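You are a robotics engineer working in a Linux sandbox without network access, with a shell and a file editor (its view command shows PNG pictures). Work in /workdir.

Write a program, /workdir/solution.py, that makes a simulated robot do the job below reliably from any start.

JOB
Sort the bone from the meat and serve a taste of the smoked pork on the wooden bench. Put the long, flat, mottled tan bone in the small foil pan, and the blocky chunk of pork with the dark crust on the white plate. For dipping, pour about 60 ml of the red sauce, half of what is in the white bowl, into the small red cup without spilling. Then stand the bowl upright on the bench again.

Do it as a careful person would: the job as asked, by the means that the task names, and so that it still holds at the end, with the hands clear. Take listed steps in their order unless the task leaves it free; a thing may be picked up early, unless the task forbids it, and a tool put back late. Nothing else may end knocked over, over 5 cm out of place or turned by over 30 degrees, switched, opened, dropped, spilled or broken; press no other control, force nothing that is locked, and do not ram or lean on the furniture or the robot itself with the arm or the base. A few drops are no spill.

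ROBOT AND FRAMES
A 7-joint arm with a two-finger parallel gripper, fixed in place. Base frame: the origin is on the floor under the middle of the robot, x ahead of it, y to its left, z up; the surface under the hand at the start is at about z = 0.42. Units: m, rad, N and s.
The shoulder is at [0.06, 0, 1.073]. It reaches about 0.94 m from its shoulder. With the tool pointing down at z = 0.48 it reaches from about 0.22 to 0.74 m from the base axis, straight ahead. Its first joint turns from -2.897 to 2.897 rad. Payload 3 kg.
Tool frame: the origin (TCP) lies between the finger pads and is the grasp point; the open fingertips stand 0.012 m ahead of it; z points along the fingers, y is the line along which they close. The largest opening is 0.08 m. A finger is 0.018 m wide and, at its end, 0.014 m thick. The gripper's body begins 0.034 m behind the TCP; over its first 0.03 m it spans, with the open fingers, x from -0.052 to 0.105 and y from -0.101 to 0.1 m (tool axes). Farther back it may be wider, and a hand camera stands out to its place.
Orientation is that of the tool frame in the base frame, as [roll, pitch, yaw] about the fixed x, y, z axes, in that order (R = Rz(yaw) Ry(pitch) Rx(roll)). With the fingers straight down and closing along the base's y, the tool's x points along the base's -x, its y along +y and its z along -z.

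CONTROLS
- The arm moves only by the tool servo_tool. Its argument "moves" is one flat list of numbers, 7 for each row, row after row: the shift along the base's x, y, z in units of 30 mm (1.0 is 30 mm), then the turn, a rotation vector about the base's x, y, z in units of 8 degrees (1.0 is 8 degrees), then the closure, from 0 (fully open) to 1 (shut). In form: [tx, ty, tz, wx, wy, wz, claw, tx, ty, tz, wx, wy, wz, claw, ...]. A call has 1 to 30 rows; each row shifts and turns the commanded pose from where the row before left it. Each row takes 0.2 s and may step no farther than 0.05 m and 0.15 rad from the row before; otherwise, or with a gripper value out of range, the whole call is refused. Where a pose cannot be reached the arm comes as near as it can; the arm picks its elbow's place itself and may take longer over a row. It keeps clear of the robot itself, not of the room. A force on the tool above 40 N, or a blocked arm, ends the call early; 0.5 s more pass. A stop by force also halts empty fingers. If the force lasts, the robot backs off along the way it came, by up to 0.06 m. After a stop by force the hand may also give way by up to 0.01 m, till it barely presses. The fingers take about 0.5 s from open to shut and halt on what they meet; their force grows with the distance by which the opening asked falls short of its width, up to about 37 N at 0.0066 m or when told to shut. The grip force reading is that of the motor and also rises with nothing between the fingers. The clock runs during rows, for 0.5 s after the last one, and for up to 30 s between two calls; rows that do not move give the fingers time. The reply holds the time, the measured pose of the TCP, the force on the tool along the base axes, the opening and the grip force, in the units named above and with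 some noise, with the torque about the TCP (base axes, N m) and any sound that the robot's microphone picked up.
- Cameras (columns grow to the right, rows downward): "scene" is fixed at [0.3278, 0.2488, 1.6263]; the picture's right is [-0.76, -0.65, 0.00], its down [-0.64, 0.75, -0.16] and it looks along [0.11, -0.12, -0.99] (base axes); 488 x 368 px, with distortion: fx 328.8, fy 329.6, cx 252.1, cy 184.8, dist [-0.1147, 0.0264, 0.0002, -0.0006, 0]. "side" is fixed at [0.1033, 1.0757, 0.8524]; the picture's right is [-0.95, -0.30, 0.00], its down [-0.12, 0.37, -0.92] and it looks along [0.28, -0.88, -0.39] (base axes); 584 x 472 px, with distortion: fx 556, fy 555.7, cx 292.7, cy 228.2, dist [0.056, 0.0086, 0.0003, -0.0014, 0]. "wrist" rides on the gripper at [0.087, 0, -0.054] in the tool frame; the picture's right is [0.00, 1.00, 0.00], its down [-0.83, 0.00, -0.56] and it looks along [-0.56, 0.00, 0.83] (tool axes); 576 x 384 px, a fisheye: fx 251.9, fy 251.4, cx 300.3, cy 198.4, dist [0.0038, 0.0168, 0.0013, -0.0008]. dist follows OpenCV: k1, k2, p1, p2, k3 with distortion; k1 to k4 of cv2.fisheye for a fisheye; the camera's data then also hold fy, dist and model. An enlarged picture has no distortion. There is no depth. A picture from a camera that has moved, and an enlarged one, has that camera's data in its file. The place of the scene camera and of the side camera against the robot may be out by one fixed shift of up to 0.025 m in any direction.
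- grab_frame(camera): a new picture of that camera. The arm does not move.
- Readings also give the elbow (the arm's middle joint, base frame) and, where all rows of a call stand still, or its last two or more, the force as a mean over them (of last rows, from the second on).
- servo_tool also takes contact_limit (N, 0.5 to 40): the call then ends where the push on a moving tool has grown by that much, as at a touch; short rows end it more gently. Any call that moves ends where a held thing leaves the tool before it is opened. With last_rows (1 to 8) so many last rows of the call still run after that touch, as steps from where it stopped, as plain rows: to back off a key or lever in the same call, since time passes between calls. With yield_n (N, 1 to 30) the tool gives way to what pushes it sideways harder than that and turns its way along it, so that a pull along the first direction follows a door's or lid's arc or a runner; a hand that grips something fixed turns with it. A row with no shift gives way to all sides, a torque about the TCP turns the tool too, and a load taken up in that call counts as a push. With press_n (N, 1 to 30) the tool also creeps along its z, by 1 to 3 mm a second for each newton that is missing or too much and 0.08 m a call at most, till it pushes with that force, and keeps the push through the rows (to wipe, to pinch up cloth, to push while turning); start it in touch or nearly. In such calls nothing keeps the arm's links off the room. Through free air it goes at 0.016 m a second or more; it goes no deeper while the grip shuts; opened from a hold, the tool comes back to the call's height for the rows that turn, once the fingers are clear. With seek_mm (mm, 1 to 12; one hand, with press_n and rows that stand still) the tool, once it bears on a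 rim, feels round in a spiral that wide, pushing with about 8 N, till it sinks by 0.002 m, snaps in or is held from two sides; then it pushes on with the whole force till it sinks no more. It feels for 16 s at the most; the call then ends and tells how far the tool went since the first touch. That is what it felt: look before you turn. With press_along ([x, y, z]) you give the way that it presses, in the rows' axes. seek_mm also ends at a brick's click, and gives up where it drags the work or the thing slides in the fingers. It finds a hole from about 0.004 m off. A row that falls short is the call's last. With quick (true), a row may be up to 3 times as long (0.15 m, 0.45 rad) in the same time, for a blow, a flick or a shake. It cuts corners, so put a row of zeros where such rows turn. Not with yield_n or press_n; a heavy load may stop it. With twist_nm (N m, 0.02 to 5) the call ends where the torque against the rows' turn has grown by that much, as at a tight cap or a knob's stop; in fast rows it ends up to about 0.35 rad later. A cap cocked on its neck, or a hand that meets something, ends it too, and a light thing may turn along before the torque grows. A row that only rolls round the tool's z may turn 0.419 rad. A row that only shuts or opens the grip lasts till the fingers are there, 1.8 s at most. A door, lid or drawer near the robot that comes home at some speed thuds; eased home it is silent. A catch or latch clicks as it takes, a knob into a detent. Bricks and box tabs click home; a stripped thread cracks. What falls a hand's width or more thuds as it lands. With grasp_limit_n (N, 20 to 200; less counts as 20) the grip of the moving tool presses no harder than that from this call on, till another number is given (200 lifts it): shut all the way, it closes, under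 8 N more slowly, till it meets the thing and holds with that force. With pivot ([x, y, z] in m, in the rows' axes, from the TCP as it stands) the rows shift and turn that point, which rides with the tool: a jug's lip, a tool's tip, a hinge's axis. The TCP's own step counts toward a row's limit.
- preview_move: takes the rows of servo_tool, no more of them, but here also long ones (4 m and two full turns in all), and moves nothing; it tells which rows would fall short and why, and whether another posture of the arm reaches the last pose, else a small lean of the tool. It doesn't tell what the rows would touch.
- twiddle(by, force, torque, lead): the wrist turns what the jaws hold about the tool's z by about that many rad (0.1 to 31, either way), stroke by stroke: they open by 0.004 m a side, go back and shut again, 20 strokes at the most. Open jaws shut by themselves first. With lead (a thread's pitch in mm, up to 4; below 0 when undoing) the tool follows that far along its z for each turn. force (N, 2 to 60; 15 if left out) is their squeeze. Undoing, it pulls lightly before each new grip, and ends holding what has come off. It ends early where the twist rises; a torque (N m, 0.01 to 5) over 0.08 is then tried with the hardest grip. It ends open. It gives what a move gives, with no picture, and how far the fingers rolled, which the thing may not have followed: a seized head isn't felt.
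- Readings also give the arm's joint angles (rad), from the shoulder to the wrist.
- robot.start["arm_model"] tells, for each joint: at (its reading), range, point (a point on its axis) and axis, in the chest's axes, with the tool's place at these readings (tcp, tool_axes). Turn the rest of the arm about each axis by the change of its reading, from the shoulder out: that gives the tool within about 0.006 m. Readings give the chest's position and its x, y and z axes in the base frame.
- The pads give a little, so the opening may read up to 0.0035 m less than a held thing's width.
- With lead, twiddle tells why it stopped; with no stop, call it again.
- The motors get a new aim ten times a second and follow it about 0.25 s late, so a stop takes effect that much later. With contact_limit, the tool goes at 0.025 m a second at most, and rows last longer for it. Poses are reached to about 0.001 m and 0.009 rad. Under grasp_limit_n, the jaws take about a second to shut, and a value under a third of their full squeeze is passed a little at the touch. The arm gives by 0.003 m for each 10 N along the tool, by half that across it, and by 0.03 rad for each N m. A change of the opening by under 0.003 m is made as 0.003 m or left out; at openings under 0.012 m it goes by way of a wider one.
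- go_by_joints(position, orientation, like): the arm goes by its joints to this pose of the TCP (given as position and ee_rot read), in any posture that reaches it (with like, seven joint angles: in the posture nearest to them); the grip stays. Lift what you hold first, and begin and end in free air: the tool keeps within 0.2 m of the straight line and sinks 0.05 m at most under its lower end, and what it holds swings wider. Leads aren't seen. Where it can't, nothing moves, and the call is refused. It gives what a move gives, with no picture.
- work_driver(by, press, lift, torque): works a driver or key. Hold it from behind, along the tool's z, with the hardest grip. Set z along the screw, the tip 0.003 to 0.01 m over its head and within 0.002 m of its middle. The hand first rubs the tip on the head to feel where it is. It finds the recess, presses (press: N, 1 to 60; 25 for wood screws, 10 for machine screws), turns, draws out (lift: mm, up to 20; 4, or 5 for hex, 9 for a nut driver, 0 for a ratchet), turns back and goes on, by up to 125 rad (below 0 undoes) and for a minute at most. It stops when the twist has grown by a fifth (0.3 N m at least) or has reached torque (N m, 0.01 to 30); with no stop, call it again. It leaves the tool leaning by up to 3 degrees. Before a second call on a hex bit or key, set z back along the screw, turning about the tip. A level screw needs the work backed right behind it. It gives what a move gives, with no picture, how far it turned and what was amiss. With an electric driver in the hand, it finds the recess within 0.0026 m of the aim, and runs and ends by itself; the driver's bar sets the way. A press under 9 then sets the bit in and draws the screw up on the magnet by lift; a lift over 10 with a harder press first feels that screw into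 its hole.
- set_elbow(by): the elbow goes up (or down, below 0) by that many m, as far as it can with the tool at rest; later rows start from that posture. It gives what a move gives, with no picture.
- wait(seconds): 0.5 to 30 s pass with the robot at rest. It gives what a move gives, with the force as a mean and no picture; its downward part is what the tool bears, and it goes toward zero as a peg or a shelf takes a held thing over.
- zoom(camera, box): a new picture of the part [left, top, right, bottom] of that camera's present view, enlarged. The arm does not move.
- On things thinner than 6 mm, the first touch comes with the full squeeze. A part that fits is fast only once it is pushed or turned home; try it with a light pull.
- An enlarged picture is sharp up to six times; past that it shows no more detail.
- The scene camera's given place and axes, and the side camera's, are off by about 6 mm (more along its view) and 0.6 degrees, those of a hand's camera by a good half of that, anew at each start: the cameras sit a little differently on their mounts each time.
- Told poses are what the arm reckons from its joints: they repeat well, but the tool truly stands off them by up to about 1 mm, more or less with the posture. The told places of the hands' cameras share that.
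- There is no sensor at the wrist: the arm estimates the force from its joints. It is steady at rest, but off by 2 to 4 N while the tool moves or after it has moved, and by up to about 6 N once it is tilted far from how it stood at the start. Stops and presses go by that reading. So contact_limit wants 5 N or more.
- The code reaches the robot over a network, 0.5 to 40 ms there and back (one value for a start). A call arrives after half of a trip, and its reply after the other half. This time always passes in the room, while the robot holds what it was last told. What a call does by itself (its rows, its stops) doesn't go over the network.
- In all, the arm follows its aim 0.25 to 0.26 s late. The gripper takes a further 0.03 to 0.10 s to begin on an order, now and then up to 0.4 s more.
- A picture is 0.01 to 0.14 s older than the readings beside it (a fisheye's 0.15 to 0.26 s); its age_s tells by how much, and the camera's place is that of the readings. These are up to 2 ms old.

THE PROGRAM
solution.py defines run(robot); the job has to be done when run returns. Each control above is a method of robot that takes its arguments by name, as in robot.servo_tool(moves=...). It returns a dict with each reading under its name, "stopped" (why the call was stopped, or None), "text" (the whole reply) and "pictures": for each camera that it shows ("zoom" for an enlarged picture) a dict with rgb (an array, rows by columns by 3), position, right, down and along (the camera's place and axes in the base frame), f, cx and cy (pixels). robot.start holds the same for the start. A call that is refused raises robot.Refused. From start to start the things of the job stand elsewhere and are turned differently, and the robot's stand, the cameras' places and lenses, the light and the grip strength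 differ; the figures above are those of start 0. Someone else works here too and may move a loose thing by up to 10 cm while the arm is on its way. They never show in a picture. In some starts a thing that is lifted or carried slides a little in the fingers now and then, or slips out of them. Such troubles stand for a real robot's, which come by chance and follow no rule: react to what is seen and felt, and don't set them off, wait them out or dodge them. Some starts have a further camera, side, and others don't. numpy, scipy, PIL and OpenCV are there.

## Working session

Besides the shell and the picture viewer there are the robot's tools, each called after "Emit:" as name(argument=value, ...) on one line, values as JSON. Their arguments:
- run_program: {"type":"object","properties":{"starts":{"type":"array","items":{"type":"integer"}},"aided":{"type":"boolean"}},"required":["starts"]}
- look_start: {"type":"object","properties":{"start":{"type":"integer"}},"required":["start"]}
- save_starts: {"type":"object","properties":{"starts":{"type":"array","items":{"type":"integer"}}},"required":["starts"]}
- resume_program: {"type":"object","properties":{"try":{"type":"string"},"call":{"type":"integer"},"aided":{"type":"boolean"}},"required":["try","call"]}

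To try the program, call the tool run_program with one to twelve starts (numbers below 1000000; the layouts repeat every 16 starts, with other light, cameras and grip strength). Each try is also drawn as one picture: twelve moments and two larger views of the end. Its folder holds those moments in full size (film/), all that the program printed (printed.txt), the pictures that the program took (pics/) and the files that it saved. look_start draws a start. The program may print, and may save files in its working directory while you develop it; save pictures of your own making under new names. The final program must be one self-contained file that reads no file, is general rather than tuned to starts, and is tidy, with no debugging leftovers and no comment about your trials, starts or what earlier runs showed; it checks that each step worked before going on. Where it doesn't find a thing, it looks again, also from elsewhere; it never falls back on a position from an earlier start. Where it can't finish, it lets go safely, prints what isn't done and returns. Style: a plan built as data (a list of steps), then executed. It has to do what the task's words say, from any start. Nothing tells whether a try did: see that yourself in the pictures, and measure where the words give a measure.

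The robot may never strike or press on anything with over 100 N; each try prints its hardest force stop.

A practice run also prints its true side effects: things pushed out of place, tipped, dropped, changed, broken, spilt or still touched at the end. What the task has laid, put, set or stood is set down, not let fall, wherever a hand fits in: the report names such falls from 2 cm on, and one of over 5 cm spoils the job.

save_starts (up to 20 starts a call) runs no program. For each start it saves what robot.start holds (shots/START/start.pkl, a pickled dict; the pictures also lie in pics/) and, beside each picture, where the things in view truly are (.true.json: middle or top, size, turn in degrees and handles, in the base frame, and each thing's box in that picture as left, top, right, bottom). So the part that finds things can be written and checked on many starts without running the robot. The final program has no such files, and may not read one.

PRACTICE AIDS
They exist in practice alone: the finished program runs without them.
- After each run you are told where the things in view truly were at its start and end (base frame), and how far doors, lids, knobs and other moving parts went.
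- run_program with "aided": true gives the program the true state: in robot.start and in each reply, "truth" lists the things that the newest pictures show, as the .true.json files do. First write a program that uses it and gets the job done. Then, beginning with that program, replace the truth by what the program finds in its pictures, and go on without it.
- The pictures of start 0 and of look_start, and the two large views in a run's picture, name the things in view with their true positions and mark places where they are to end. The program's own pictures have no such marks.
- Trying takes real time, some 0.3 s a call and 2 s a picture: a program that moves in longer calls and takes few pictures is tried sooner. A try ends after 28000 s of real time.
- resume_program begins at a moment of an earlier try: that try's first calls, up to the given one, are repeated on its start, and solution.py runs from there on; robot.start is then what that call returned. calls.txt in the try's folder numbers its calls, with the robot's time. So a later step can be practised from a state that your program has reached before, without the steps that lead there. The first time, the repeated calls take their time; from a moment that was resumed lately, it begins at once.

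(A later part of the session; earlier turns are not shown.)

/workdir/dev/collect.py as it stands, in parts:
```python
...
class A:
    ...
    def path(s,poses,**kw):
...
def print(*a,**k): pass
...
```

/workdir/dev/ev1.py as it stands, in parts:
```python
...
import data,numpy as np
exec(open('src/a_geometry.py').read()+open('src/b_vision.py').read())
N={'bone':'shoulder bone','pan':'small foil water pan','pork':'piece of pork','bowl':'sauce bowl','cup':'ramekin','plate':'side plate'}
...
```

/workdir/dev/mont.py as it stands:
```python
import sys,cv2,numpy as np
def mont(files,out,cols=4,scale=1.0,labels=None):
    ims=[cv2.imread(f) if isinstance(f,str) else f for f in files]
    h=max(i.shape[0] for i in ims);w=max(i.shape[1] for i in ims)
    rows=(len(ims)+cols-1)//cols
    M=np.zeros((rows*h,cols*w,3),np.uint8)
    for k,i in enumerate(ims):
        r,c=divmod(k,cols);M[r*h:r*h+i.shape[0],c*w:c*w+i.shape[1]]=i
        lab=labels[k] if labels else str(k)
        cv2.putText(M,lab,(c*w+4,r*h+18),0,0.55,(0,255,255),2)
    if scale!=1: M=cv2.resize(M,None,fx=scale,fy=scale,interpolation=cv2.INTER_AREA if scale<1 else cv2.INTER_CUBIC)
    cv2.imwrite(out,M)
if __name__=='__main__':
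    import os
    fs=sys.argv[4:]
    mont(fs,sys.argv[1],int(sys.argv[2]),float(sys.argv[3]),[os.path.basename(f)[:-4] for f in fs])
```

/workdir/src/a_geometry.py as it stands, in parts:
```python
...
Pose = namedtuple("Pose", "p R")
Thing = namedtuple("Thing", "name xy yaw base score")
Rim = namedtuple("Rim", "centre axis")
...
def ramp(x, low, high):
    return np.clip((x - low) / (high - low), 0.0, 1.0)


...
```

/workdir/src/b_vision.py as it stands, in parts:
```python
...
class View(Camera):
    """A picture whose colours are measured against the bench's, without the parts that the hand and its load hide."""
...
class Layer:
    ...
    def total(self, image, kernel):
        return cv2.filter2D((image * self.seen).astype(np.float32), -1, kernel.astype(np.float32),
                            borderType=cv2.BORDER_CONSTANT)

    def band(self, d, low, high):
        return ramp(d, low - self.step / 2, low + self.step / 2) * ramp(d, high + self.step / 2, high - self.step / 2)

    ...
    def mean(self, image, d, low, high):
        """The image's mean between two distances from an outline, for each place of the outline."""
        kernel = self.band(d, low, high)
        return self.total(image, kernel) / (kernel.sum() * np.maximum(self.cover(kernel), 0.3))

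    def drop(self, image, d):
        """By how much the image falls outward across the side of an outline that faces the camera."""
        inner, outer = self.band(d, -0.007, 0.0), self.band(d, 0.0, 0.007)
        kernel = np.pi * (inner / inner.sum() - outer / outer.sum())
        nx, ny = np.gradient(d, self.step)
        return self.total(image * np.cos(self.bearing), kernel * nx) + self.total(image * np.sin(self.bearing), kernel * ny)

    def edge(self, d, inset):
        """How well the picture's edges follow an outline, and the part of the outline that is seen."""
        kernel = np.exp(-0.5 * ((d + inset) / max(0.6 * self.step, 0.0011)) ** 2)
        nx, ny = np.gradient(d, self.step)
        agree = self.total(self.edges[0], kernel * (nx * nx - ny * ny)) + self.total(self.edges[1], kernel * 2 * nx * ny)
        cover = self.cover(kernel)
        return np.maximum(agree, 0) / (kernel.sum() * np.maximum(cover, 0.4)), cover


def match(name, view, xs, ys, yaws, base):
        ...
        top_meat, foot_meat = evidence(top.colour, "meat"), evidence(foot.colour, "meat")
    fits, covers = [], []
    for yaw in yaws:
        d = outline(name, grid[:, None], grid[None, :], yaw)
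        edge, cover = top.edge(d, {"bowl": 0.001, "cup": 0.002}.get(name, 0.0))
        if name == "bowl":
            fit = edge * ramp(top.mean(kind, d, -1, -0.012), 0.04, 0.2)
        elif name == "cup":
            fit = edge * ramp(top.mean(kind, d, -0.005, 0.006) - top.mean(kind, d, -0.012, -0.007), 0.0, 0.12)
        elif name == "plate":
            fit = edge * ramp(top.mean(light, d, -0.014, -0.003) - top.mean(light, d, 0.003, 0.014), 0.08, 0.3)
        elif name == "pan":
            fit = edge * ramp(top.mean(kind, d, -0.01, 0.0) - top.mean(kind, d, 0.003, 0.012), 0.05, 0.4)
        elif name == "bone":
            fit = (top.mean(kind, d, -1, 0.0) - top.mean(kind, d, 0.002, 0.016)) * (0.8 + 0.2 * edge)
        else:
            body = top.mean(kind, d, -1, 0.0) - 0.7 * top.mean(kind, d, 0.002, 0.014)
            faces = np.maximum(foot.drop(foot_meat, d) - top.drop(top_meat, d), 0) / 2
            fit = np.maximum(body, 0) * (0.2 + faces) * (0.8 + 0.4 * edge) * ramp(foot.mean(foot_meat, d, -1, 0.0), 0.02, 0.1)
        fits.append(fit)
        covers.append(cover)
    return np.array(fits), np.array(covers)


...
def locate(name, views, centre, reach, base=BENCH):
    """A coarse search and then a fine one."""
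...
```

```bash
cd /workdir && cut -c1-200 runs/007_start0/log.txt | head -170
```

```text
   0.0 == survey ()
   #1 t0.9 n2 p[0.4415, -0.1824, 0.7484] e[3.142, 0.0, -3.142] F[0.0, -0.1, 0.0] gap0.0799 0.1  []
   #2 t3.0 n8 p[0.3708, -0.2183, 0.7191] e[-3.14, 0.0, 2.529] F[2.3, 1.1, -0.6] gap0.0799 0.2  []
   #4 t5.3 n9 p[0.4399, 0.0007, 0.7208] e[3.141, 0.004, -3.14] F[-1.2, -2.6, -0.9] gap0.0799 0.1  []
   #6 t7.7 n9 p[0.3718, 0.2176, 0.7199] e[3.142, -0.007, -2.534] F[-2.1, -3.2, -1.6] gap0.0799 0.1  []
   7.7 see[2] pan r0.4 [0.602 0.35 ] 60 s0.62 z0.719 err 2/-1
   7.7 see[2] plate r0.4 [ 0.578 -0.308] 0 s0.84 z0.719 err 1
   7.7 see[2] bowl r0.4 [0.43  0.022] 0 s0.69 z0.719 err 2
   7.7 see[2] cup r0.4 [ 0.336 -0.187] 0 s0.84 z0.719 err 1
   7.7 see[2] bone r0.4 [0.346 0.208] 0 s0.79 z0.719 err 1/-2
   7.7 see[2] pork r0.4 [0.588 0.062] 44 s0.57 z0.719 err 3/-3
   7.7 == calibrate ()
   #8 t23.7 n18 p[0.3362, -0.1869, 0.611] e[3.138, 0.005, 2.55] F[-0.9, 0.1, 0.0] gap0.0799 0.2  []
  23.7 see[3] cup r0.12 [ 0.337 -0.187] 0 s0.86 z0.611 err 1
   #10 t24.7 n2 p[0.3364, -0.1867, 0.6097] e[-3.14, -0.005, 2.55] F[-1.1, -0.6, 0.2] gap0.0799 0.0  []
  24.7 see[4] cup r0.02 [ 0.338 -0.186] 0 s0.86 z0.610 err 3
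  24.7 rim[5] cup [ 0.3387 -0.1882  0.4628] moved [ 0.7 -2.2 -3.2] tilt 0.0 (was 0.0) q1.00 ([0.336, -0.188, 0.443], 0)
   #13 t27.6 n11 p[0.3377, -0.1863, 0.5799] e[-3.138, 0.002, 1.651] F[-1.9, -1.5, 0.4] gap0.0799 0.1  []
  27.6 see[6] cup r0.02 [ 0.337 -0.186] 0 s0.86 z0.580 err 2
  27.6 rim[7] cup [ 0.3373 -0.19    0.4634] moved [ 0.3 -4.  -2.6] tilt 0.0 (was 0.0) q1.00 ([0.336, -0.188, 0.443], 0)
   #16 t32.5 n21 p[0.3374, -0.186, 0.5801] e[-3.142, 0.001, -2.838] F[-1.2, -1.2, -1.1] gap0.0799 0.1  []
  32.5 see[8] cup r0.02 [ 0.336 -0.187] 0 s0.88 z0.580 err 1
  32.5 rim[9] cup [ 0.3381 -0.1857  0.463 ] moved [ 2.1  1.3 -3. ] tilt 0.0 (was 0.0) q1.00 ([0.336, -0.188, 0.443], 0)
  32.5 mount [-1.  -0.5 -3.9]
  32.5 == pick_up ('bone',)
   #19 t36.8 n18 p[0.3463, 0.2077, 0.6094] e[3.14, 0.002, -2.512] F[-2.0, -2.3, -1.9] gap0.0799 0.1  []
  36.8 see[10] bone r0.12 [0.343 0.208] 2 s0.83 z0.609 err 4/+0
  36.8 see[10] pan r0.02 [0.601 0.348] 60 s0.53 z0.609 err 4/-1
  36.8 see[10] bowl r0.02 [0.428 0.021] 0 s0.70 z0.609 err 0
  36.8 see[10] pork r0.02 [0.588 0.061] 44 s0.74 z0.609 err 4/-3
   #22 t41.0 n8 p[0.3231, 0.2074, 0.5143] e[3.14, -0.003, -3.103] F[-0.9, -2.1, -1.3] gap0.0799 0.0  []
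  41.0 see[11] bone r0.12 [0.341 0.208] 2 s0.79 z0.514 err 6/+0
  41.0 see[12] bone r0.03 [0.341 0.208] 2 s0.79 z0.514 err 6/+0
   #25 t43.6 n2 p[0.3232, 0.2075, 0.5144] e[3.14, -0.003, -3.103] F[-0.9, -1.9, -1.3] gap0.0661 0.1  []
   #26 t48.3 n21 p[0.3233, 0.2068, 0.4348] e[3.137, 0.002, -3.112] F[0.1, -2.8, -0.1] gap0.0661 0.0  []
  48.3 see[13] bone r0.05 [0.343 0.208] 2 s0.54 z0.435 err 4/+0
   #28 t50.9 n6 p[0.3235, 0.2069, 0.4348] e[3.137, 0.002, -3.112] F[0.3, -2.9, -0.2] gap0.0335 36.7  []
   #29 t52.2 n4 p[0.3227, 0.2068, 0.5168] e[3.137, 0.002, -3.112] F[-1.6, -1.2, -3.1] gap0.0335 37.3  []
  52.2 == put_down ('bone',)
   #31 t55.0 n11 p[0.5906, 0.3338, 0.5171] e[3.14, 0.003, -2.218] F[-1.5, -1.0, -1.6] gap0.0335 37.0  []
  55.0 see[14] pan r0.12 [0.604 0.352] 61 s0.60 z0.517 err 1/+0
   #34 t56.8 n2 p[0.5937, 0.3386, 0.5167] e[3.14, 0.003, -2.218] F[-0.8, -2.8, -3.9] gap0.0335 36.7  []
  56.8 see[15] pan r0.12 [0.605 0.352] 61 s0.48 z0.517 err 2/+0
  56.8 see[16] pan r0.03 [0.605 0.351] 61 s0.48 z0.517 err 2/+0
   #38 t63.6 n22 p[0.5939, 0.3386, 0.4386] e[3.14, 0.003, -2.218] F[1.7, -3.2, 1.1] gap0.0335 36.8 stopped in row 22: the force on the tool changed by as much as was asked; the commanded pose now lies
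   #39 t66.8 n7 p[0.594, 0.3388, 0.4387] e[3.133, -0.002, -2.218] F[0.7, -1.3, -1.0] gap0.0484 0.0  []
   #40 t68.3 n5 p[0.5943, 0.3377, 0.5215] e[3.133, -0.002, -2.218] F[-1.0, -1.9, -1.3] gap0.0484 0.1  []
  68.3 == lies_in_dish ('bone',)
   #41 t70.2 n7 p[0.6051, 0.3517, 0.6098] e[3.14, -0.004, -2.571] F[0.2, -2.6, -1.2] gap0.0484 0.0  []
  70.2 see[17] pan r0.12 [0.601 0.35 ] 60 s0.53 z0.610 err 3/-1
  70.2 see[17] bone r0.12 [0.603 0.353] 54 s0.75 z0.610 err 7/+1
  70.2 == pick_up ('pork',)
   #43 t74.7 n12 p[0.5876, 0.0609, 0.6102] e[-3.138, 0.007, -3.023] F[-0.1, 0.4, -1.4] gap0.0484 0.0  []
  74.7 see[18] pork r0.12 [0.589 0.062] 46 s0.60 z0.610 err 2/-1
  74.7 see[18] pan r0.02 [0.603 0.349] 61 s0.44 z0.610 err 3/+0
  74.7 see[18] bowl r0.02 [0.447 0.035] 0 s0.38 z0.610 err 24
  74.7 see[18] bone r0.02 [0.607 0.355] 52 s0.55 z0.610 err 3/-1
   #46 t79.0 n9 p[0.5893, 0.0616, 0.5142] e[3.142, 0.001, -2.341] F[-1.0, 0.0, 1.5] gap0.0484 0.1  []
  79.0 see[19] pork r0.12 [0.591 0.059] 44 s0.55 z0.514 err 5/-3
  79.0 see[20] pork r0.03 [0.592 0.059] 44 s0.54 z0.514 err 5/-3
   #50 t80.9 n2 p[0.5925, 0.0592, 0.5139] e[3.141, 0.002, -2.374] F[-1.6, -0.2, 0.1] gap0.0484 0.1  []
  80.9 see[21] pork r0.12 [0.591 0.06 ] 46 s0.55 z0.514 err 4/-1
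  80.9 see[22] pork r0.03 [0.591 0.059] 44 s0.55 z0.514 err 5/-3
   #53 t83.0 n2 p[0.5926, 0.0593, 0.514] e[-3.141, 0.002, -2.372] F[-1.6, -0.2, 0.1] gap0.0799 0.0  []
   #54 t86.7 n16 p[0.5924, 0.0598, 0.456] e[-3.141, -0.009, -2.372] F[-1.1, -0.2, 0.5] gap0.0799 0.1  []
  86.7 see[23] pork r0.05 [0.59 0.06] 44 s0.40 z0.456 err 4/-3
   #56 t89.3 n6 p[0.5925, 0.0598, 0.4564] e[-3.141, -0.007, -2.374] F[-1.9, -0.8, -0.6] gap0.0515 36.4  []
   #57 t90.6 n4 p[0.5924, 0.0592, 0.5383] e[3.141, -0.007, -2.372] F[0.1, -1.4, -4.3] gap0.0515 35.8  []
  90.6 == put_down ('pork',)
   #59 t94.3 n16 p[0.5793, -0.3083, 0.538] e[-3.14, -0.002, 2.604] F[-0.8, -0.3, -1.9] gap0.0515 36.0  []
  94.3 see[24] plate r0.12 [ 0.578 -0.309] 0 s0.76 z0.538 err 1
  94.3 see[25] plate r0.03 [ 0.578 -0.309] 0 s0.76 z0.538 err 1
   #63 t99.4 n20 p[0.5792, -0.3088, 0.4628] e[3.14, -0.009, 2.606] F[-1.4, -2.7, -2.7] gap0.0515 36.1 stopped in row 20: the force on the tool changed by as much as was asked; the commanded pose now l
   #64 t102.6 n7 p[0.5792, -0.3089, 0.4629] e[3.14, -0.009, 2.606] F[-1.8, -2.8, -2.1] gap0.0664 0.1  []
   #65 t103.9 n4 p[0.5794, -0.3088, 0.5217] e[3.14, -0.009, 2.606] F[-0.8, -2.6, -2.1] gap0.0664 0.1  []
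 103.9 == lies_in_dish ('pork',)
   #66 t105.4 n5 p[0.5784, -0.3092, 0.6104] e[3.14, 0.0, 2.599] F[-1.2, -1.0, -2.2] gap0.0664 0.0  []
 105.4 see[26] plate r0.12 [ 0.578 -0.309] 0 s0.81 z0.610 err 1
 105.4 see[26] pork r0.12 [ 0.577 -0.308] 60 s0.47 z0.610 err 3/+0
 105.4 == take_bowl ()
   #68 t108.9 n12 p[0.3356, -0.1868, 0.6096] e[-3.138, 0.0, 2.547] F[0.1, -1.3, 1.1] gap0.0664 0.0  []
 108.9 see[27] cup r0.12 [ 0.336 -0.187] 0 s0.86 z0.610 err 1
 108.9 see[27] plate r0.02 [ 0.578 -0.311] 0 s0.62 z0.610 err 2
 108.9 see[27] bowl r0.02 [0.43  0.022] 0 s0.73 z0.610 err 2
 108.9 see[27] pork r0.02 [ 0.576 -0.309] 60 s0.52 z0.610 err 4/+0
   #70 t112.0 n10 p[0.4303, 0.0222, 0.6103] e[-3.141, -0.002, -3.086] F[-0.1, -1.9, -0.6] gap0.0664 0.1  []
 112.0 see[28] bowl r0.12 [0.426 0.021] 0 s0.66 z0.610 err 2
 112.0 rim[29] bowl [0.4271 0.0211 0.4807] moved [ 1.1  0.1 -0.3] tilt 0.0 (was 0.0) q0.98 ([0.428, 0.021, 0.451], 0)
 112.0 sauce bowl 99.09273523431148
   #73 t113.4 n3 p[0.4259, 0.0205, 0.6103] e[-3.141, -0.002, -3.086] F[-0.1, -0.5, -1.4] gap0.0664 0.1  []
 113.4 see[30] bowl r0.12 [0.427 0.02 ] 0 s0.66 z0.610 err 1
 113.4 see[30] cup r0.02 [ 0.334 -0.185] 0 s0.84 z0.610 err 4
   #75 t114.6 n2 p[0.426, 0.0205, 0.6103] e[3.141, -0.002, -3.077] F[0.4, 0.2, -0.2] gap0.0403 0.0  []
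   #77 t116.4 n6 p[0.4223, 0.1019, 0.5156] e[-2.901, 0.003, -3.093] F[0.0, 0.4, 0.5] gap0.0403 0.1  []
 116.4 see[31] bowl r0.12 [0.429 0.019] 0 s0.63 z0.516 err 2
 116.4 see[32] bowl r0.03 [0.429 0.019] 0 s0.64 z0.516 err 2
   #80 t119.8 n14 p[0.4241, 0.0897, 0.4656] e[-2.897, -0.002, -3.086] F[-1.8, -1.0, 0.3] gap0.0403 0.1  []
 119.8 see[33] bowl r0.05 [0.429 0.02 ] 0 s0.44 z0.466 err 1
   #82 t121.8 n6 p[0.424, 0.0882, 0.4667] e[-2.88, 0.0, -3.091] F[-2.2, -1.8, 4.2] gap0.0041 37.0  []
   #83 t122.9 n3 p[0.4251, 0.0911, 0.4896] e[-2.918, 0.005, -3.086] F[-0.7, 0.8, -5.0] gap0.0038 37.2  []
 122.9 rim[34] bowl [0.4335 0.0188 0.4966] moved [ 4.5 -2.5 -7.1] tilt 4.0 (was 1.2) q0.87 ([0.43, 0.026, 0.468], 5)
   #85 t124.5 n5 p[0.4206, 0.0918, 0.5456] e[-2.846, -0.011, -3.088] F[0.4, -1.4, -5.0] gap0.0038 36.5  []
 124.5 == pour ()
   #87 t128.7 n18 p[0.3673, -0.0075, 0.5654] e[2.92, -0.035, 2.908] F[-0.8, -1.8, -6.2] gap0.0038 36.9  []
 128.7 see[35] cup r0.12 [ 0.334 -0.184] 0 s0.83 z0.565 err 4
 128.7 see[36] cup r0.03 [ 0.334 -0.184] 0 s0.83 z0.565 err 4
   #90 t130.2 n4 p[0.3604, -0.0402, 0.5652] e[2.922, -0.04, 2.909] F[0.1, -0.5, -8.4] gap0.0038 37.1  []
 130.2 rim[37] bowl [ 0.346  -0.1059  0.5429] moved [-1.8  1.9  2.8] tilt 30.4 (was 29.3) q0.96 ([0.348, -0.089, 0.518], 30)
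   #92 t132.0 n6 p[0.3609, -0.0449, 0.5657] e[2.892, -0.019, 2.927] F[0.2, -0.1, -6.4] gap0.0038 37.5  []
 132.0 rim[38] bowl [ 0.3487 -0.1113  0.5405] moved [ 0.5 -1.1 -1. ] tilt 31.6 (was 32.1) q0.98 ([0.351, -0.092, 0.517], 32)
   #94 t133.8 n6 p[0.3595, -0.0461, 0.5693] e[2.838, -0.026, 2.932] F[-0.7, 0.5, -7.7] gap0.0038 37.3  []
 133.8 rim[39] bowl [ 0.3473 -0.1107  0.5413] moved [-0.4  0.4  0.8] tilt 35.1 (was 34.7) q0.96 ([0.35, -0.091, 0.518], 35)
 133.8 rim[39] cup [ 0.3349 -0.1889  0.4637] moved [ 0.9 -4.9 -2.3] tilt 0.0 (was 0.0) q0.64 ([0.336, -0.188, 0.443], 0)
   #96 t135.4 n5 p[0.36, -0.05, 0.573] e[2.794, -0.019, 2.929] F[0.7, 1.0, -6.4] gap0.0038 37.5  []
 135.4 rim[40] bowl [ 0.3479 -0.1131  0.5418] moved [-0.1  0.2 -0.4] tilt 37.4 (was 37.6) q0.95 ([0.351, -0.093, 0.52], 38)
 135.4 rim[40] cup [ 0.3348 -0.1888  0.4635] moved [ 0.8 -4.8 -2.5] tilt 0.0 (was 0.0) q0.72 ([0.336, -0.188, 0.443], 0)
   #98 t137.1 n5 p[0.358, -0.0542, 0.5766] e[2.753, -0.024, 2.938] F[2.5, 1.1, -5.9] gap0.0038 37.6  []
 137.1 rim[41] bowl [ 0.3471 -0.1162  0.5423] moved [ 0.5 -0.1 -0.5] tilt 39.5 (was 39.7) q0.93 ([0.35, -0.095, 0.522], 40)
 137.1 rim[41] cup [ 0.3355 -0.1899  0.463 ] moved [ 1.5 -5.9 -3. ] tilt 0.0 (was 0.0) q0.84 ([0.336, -0.188, 0.443], 0)
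   #100 t139.0 n6 p[0.3577, -0.0579, 0.5816] e[2.698, -0.03, 2.93] F[-0.9, 0.3, -7.4] gap0.0038 36.4  []
 139.0 rim[42] bowl [ 0.3438 -0.1169  0.5434] moved [-2.6  0.9 -0.4] tilt 42.0 (was 42.7) q0.92 ([0.349, -0.095, 0.525], 43)
 139.0 rim[42] cup [ 0.3353 -0.1905  0.4629] moved [ 1.3 -6.5 -3.1] tilt 0.0 (was 0.0) q0.93 ([0.336, -0.188, 0.443], 0)
   #102 t141.3 n8 p[0.3562, -0.0628, 0.5858] e[2.639, -0.019, 2.964] F[1.1, 0.4, -6.0] gap0.0038 36.9  []
 141.3 rim[43] bowl [ 0.3455 -0.1212  0.5421] moved [ 0.5 -1.2 -2. ] tilt 45.4 (was 45.4) q0.91 ([0.35, -0.097, 0.527], 46)
 141.3 rim[43] cup [ 0.3351 -0.1884  0.4641] moved [ 1.1 -4.4 -1.9] tilt 0.0 (was 0.0) q0.97 ([0.336, -0.188, 0.443], 0)
   #104 t142.4 n2 p[0.3565, -0.0625, 0.5883] e[2.642, -0.026, 2.963] F[1.3, 0.5, -9.3] gap0.0038 37.0  []
   #106 t148.6 n6 p[0.3617, -0.0399, 0.566] e[2.918, -0.024, 2.958] F[-0.6, 1.1, -3.9] gap0.0038 36.3  []
 150.1 == stand_bowl ()
   #108 t152.9 n11 p[0.3685, -0.0064, 0.5464] e[-2.85, -0.028, 2.951] F[-0.6, -2.1, -4.0] gap0.0038 36.9  []
 152.9 rim[44] bowl [ 0.3553 -0.0793  0.5578] moved [-0.4 -1.3 -0.3] tilt 0.3 (was 0.2) q0.93 ([0.357, -0.072, 0.53], 2)
 152.9 see[44] pan r0.02 [0.575 0.321] -6 s0.00 LOW z0.546 err 42/-67
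 152.9 see[44] plate r0.02 [ 0.55  -0.339] 0 s0.00 LOW z0.546 err 42
 152.9 see[44] cup r0.02 [ 0.309 -0.205] 0 s0.00 LOW z0.546 err 32
 152.9 see[44] bone r0.02 [0.579 0.327] -10 s0.00 LOW z0.546 err 42/-63
 152.9 see[44] pork r0.02 [ 0.548 -0.337] -10 s0.00 LOW z0.546 err 43/+20
   #110 t157.1 n8 p[0.4244, 0.0939, 0.5465] e[-2.845, -0.031, -3.103] F[-1.7, -1.5, -4.0] gap0.0038 36.6  []
 157.1 rim[45] bowl [0.4301 0.0238 0.5602] moved [1.9 3.9 1.9] tilt 1.6 (was 0.1) q0.99 ([0.428, 0.028, 0.53], 2)
   #112 t158.2 n2 p[0.4239, 0.0897, 0.5443] e[-2.836, -0.009, -3.105] F[-0.4, -0.7, -3.4] gap0.0038 37.5  []
   #114 t163.1 n22 p[0.4244, 0.0902, 0.4663] e[-2.834, -0.003, -3.103] F[-1.1, 0.0, -1.9] gap0.0038 37.5 stopped in row 22: the force on the tool changed by as much as was asked; the commanded pose no
   #115 t165.4 n7 p[0.424, 0.0899, 0.4665] e[-2.838, -0.002, -3.105] F[-0.1, 0.1, 1.5] gap0.0396 0.1  []
   #116 t166.8 n4 p[0.4235, 0.106, 0.5189] e[-2.838, -0.002, -3.105] F[0.7, -2.1, -1.1] gap0.0396 0.0  []
 166.8 == sauce_served ()
   #117 t168.7 n7 p[0.4292, 0.0198, 0.6111] e[3.138, 0.002, -3.084] F[-2.1, -0.5, -2.4] gap0.0396 0.2  []
 168.7 see[46] bowl r0.12 [0.426 0.023] 0 s0.65 z0.611 err 2
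 168.7 rim[47] bowl [0.4273 0.0249 0.4806] moved [ 1.3  1.9 -0.4] tilt 0.0 (was 0.0) q0.97 ([0.428, 0.024, 0.451], 0)
 168.7 sauce bowl 28.704329000177797
   #120 t171.4 n10 p[0.3332, -0.1835, 0.6094] e[-3.14, -0.002, 2.548] F[0.9, 0.5, -0.7] gap0.0396 0.2  []
 171.4 see[48] cup r0.12 [ 0.357 -0.115] 0 s0.16 LOW z0.609 err 76
   #122 t174.0 n10 p[0.3343, -0.1839, 0.6099] e[-3.14, -0.004, -3.037] F[-2.1, -1.9, -0.2] gap0.0396 0.0  []
 174.0 see[49] cup r0.12 [ 0.25  -0.209] 0 s0.32 LOW z0.610 err 89
   #124 t175.0 n2 p[0.3343, -0.1839, 0.6099] e[-3.14, -0.004, -3.039] F[-2.2, -2.1, -0.4] gap0.0396 0.0  []
   #125 t177.3 n9 p[0.3713, -0.2181, 0.7205] e[3.138, 0.005, 2.534] F[0.0, -2.9, -2.8] gap0.0396 0.1  []
   #127 t179.6 n9 p[0.4402, -0.0004, 0.7196] e[-3.136, -0.004, -3.14] F[-0.9, -3.7, -1.8] gap0.0396 0.1  []
   #129 t181.9 n9 p[0.3708, 0.2183, 0.7201] e[-3.14, 0.004, -2.531] F[-1.1, -2.5, -1.8] gap0.0396 0.0  []
 181.9 see[52] cup r0.4 [ 0.258 -0.152] 0 s0.29 LOW z0.721 err 86
   #131 t184.5 n8 p[0.3467, 0.4095, 0.7] e[3.14, -0.005, -2.184] F[-1.3, -2.7, -0.8] gap0.0396 0.1  []
   #133 t187.4 n12 p[0.5771, 0.1879, 0.7001] e[3.136, 0.007, -2.787] F[-2.4, 0.7, -1.1] gap0.0396 0.1  []
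   #135 t190.7 n14 p[0.5771, -0.1884, 0.6999] e[3.14, -0.003, 2.794] F[0.4, -0.2, -1.1] gap0.0396 0.0  []
   #137 t193.6 n12 p[0.3466, -0.4097, 0.6996] e[-3.14, 0.002, 2.178] F[2.7, -0.5, -0.6] gap0.0396 0.1  []
 193.6 see[56] cup r0.4 [ 0.377 -0.267] 0 s0.17 LOW z0.700 err 89
   #139 t196.4 n8 p[0.1997, -0.299, 0.78] e[-3.138, -0.004, 2.009] F[0.4, -1.1, -0.5] gap0.0396 0.1  []
   #141 t199.2 n11 p[0.3705, -0.1126, 0.7807] e[3.138, 0.0, 2.789] F[-0.4, -3.5, -2.0] gap0.0396 0.1  []
   #143 t201.5 n9 p[0.3699, 0.1125, 0.7794] e[-3.134, 0.002, -2.793] F[1.5, -1.7, -1.2] gap0.0396 0.1  []
   #145 t204.2 n11 p[0.1987, 0.2992, 0.7799] e[3.14, 0.002, -2.005] F[0.6, -2.0, -0.1] gap0.0396 0.1  []
 204.2 see[60] cup r0.4 [ 0.279 -0.122] 0 s0.10 LOW z0.780 err 87
 204.2 TROUBLE not found: cup
 205.9 == take_bowl ()
   #148 t212.2 n29 p[0.3346, -0.184, 0.6108] e[-3.141, -0.002, 2.552] F[0.5, 0.5, 0.0] gap0.0396 0.1  []
 212.2 see[61] cup r0.12 [ 0.27  -0.124] 0 s0.26 LOW z0.611 err 92
   #150 t214.8 n10 p[0.3338, -0.1846, 0.6098] e[3.138, 0.0, -3.037] F[-0.8, -0.7, -0.6] gap0.0396 0.1  []
```

View /workdir/runs/007_start0/film.png

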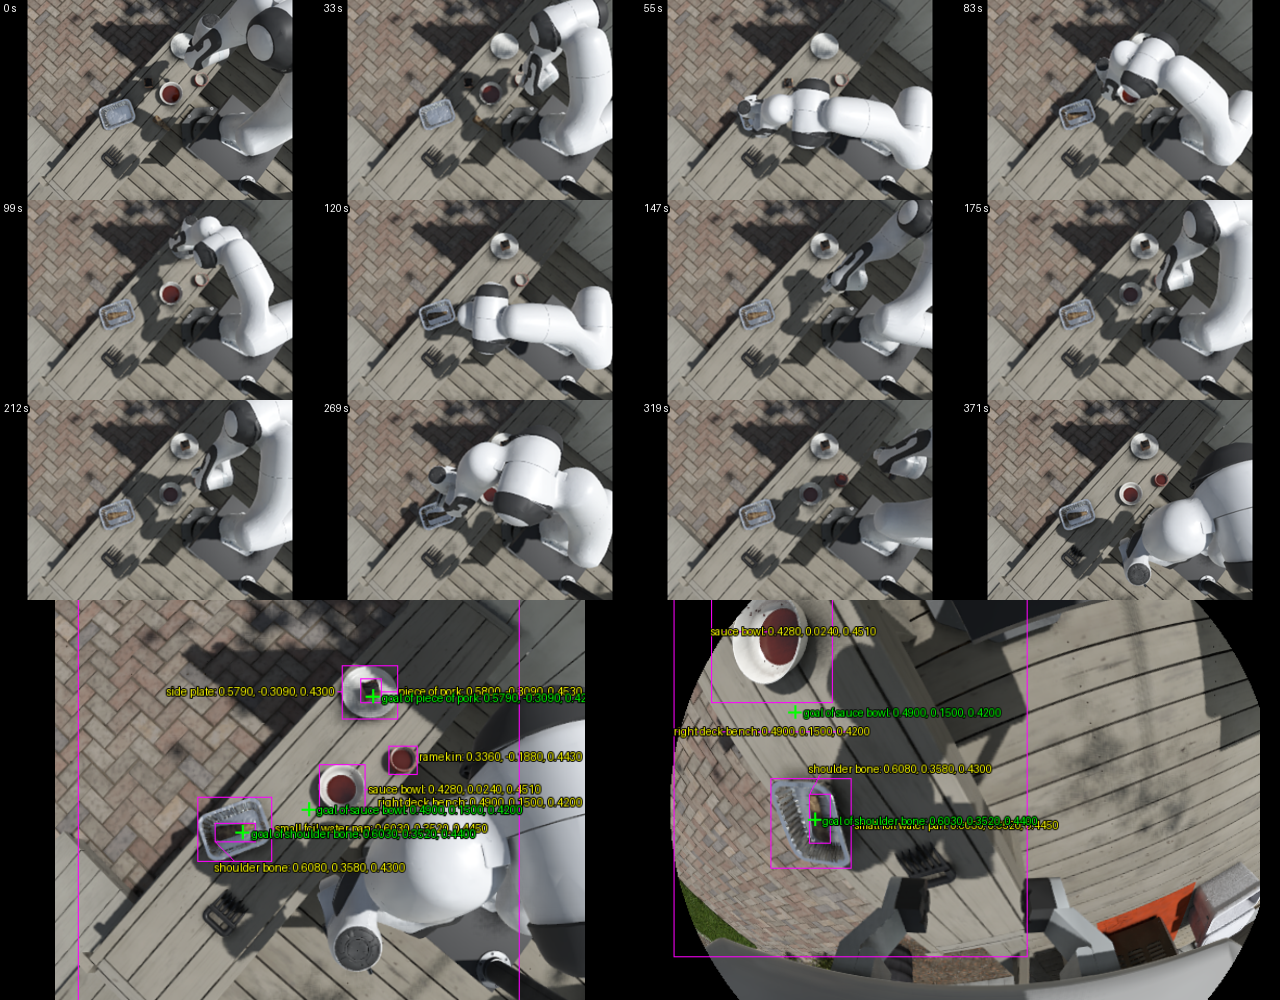

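```bash
cd /workdir && python3 - <<'E'
s=open('src/b_vision.py').read()
old=s[s.index('    def drop(self'):s.index('    def edge(self')]
new='''    def facing(self, image, d, low, high):
        """Like the mean, but the side of the outline that faces the camera counts for it and the far side against."""
        kernel = self.band(d, low, high)
        nx, ny = np.array(np.gradient(d, self.step)) * kernel / kernel.sum()
        return self.total(image * np.cos(self.bearing), nx) + self.total(image * np.sin(self.bearing), ny)

'''
s=s.replace(old,new)
s=s.replace('''            faces = np.maximum(foot.drop(foot_meat, d) - top.drop(top_meat, d), 0) / 2
            fit = np.maximum(body, 0) * (0.2 + faces) *''','''            faces = (foot.facing(foot_meat, d, -0.007, 0.0) - foot.facing(foot_meat, d, 0.0, 0.007)
                     + top.facing(top_meat, d, 0.0, 0.007) - top.facing(top_meat, d, -0.007, 0.0))
            fit = np.maximum(body, 0) * (0.2 + 1.57 * np.maximum(faces, 0)) *''')
s=s.replace('''            fit = edge * ramp(top.mean(kind, d, -0.005, 0.006) - top.mean(kind, d, -0.012, -0.007), 0.0, 0.12)
''','''            near_wall = top.mean(kind, d, -0.003, 0.006) + top.facing(kind, d, -0.003, 0.006)
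            far_lining = top.mean(kind, d, -0.01, -0.005) - top.facing(kind, d, -0.01, -0.005)
            fit = edge * ramp(near_wall - far_lining, 0.0, 0.2)
''')
open('src/b_vision.py','w').write(s)
E
cat > dev/lg.py <<'E'
import pickle,glob,sys,numpy as np,cv2
sys.path.insert(0,'/workdir/dev')
from mont import mont
exec('\n'.join(open(f).read() for f in sorted(glob.glob('/workdir/src/*.py'))))
N={'bone':'shoulder bone','pan':'small foil water pan','pork':'piece of pork','bowl':'sauce bowl','cup':'ramekin','plate':'side plate'}
def load(run):
    L=pickle.load(open(glob.glob(f'/workdir/runs/{run}/log.pkl')[-1],'rb'))
    for e in L:
        v=e['view']; e['v']=View(v['data'],v['white'],v['mount'],Pose(v['tool'][0],Rotation.from_quat(v['tool'][1])),v['boxes'],None if v['bowl'] is None else Rim(*v['bowl']))
        e['things']={k:Thing(*t) for k,t in e['things'].items()}
    return L
def show(L,idx,out='/workdir/view/a.png',cols=3,scale=1):
    mont([L[i]['v'].data['rgb'][:,:,::-1].copy() for i in idx],out,cols,scale,[str(i) for i in idx])
if __name__=='__main__':
    L=load(sys.argv[1]); show(L,[int(x) for x in sys.argv[4:]],cols=int(sys.argv[2]),scale=float(sys.argv[3]))
E
cat > /tmp/t.py <<'E'
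import sys;sys.path.insert(0,'dev')
from lg import *
L=load('007_start0')
for i in (3,27,35,37,43,48,49,61): print(i,locate('cup',[L[i]['v']],(.336,-.188),(.12,.12)))
for a,b in((0,3),(50,53),(53,57),(57,61)): print(locate('cup',[e['v'] for e in L[a:b]],(.45,0),(.4,.7)))
print('false',locate('cup',[L[46]['v']],(.43,.02),(.05,.05)))
show(L,[13,14,23,24,33,34,35,39,43,44,47,48])
E
python3 /tmp/t.py; grep -n "" runs/007_start0/calls.txt | sed -n 80,92p
```

```text
3 Thing(name='cup', xy=array([ 0.337, -0.187]), yaw=0.0, base=0.42, score=0.8562303897760395)
27 Thing(name='cup', xy=array([ 0.336, -0.187]), yaw=0.0, base=0.42, score=0.8642772589896511)
35 Thing(name='cup', xy=array([ 0.335, -0.184]), yaw=0.0, base=0.42, score=0.7692426983588186)
37 Thing(name='cup', xy=array([ 0.265, -0.238]), yaw=0.0, base=0.42, score=0.13351515901833885)
43 Thing(name='cup', xy=array([ 0.334, -0.187]), yaw=0.0, base=0.42, score=0.4611736003605482)
48 Thing(name='cup', xy=array([ 0.337, -0.186]), yaw=0.0, base=0.42, score=0.8658539422981757)
49 Thing(name='cup', xy=array([ 0.335, -0.187]), yaw=0.0, base=0.42, score=0.8963356123305746)
61 Thing(name='cup', xy=array([ 0.336, -0.186]), yaw=0.0, base=0.42, score=0.8639244634000384)
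Thing(name='cup', xy=array([ 0.339, -0.187]), yaw=0.0, base=0.42, score=0.577557259711087)
Thing(name='cup', xy=array([ 0.335, -0.185]), yaw=0.0, base=0.42, score=0.4410370041751066)
Thing(name='cup', xy=array([ 0.337, -0.191]), yaw=0.0, base=0.42, score=0.12575285546685092)
Thing(name='cup', xy=array([ 0.337, -0.183]), yaw=0.0, base=0.42, score=0.799654400547727)
false Thing(name='cup', xy=array([0.432, 0.022]), yaw=0.0, base=0.42, score=0.14003431406282701)
80:80 119.8 s servo_tool
81:81 119.8 s grab_frame
82:82 121.8 s servo_tool
83:83 122.9 s servo_tool
84:84 122.9 s grab_frame
85:85 124.5 s servo_tool
86:86 124.6 s preview_move
87:87 128.7 s servo_tool
88:88 128.7 s grab_frame
89:89 128.8 s grab_frame
90:90 130.2 s servo_tool
91:91 130.2 s grab_frame
92:92 132.0 s servo_tool
```

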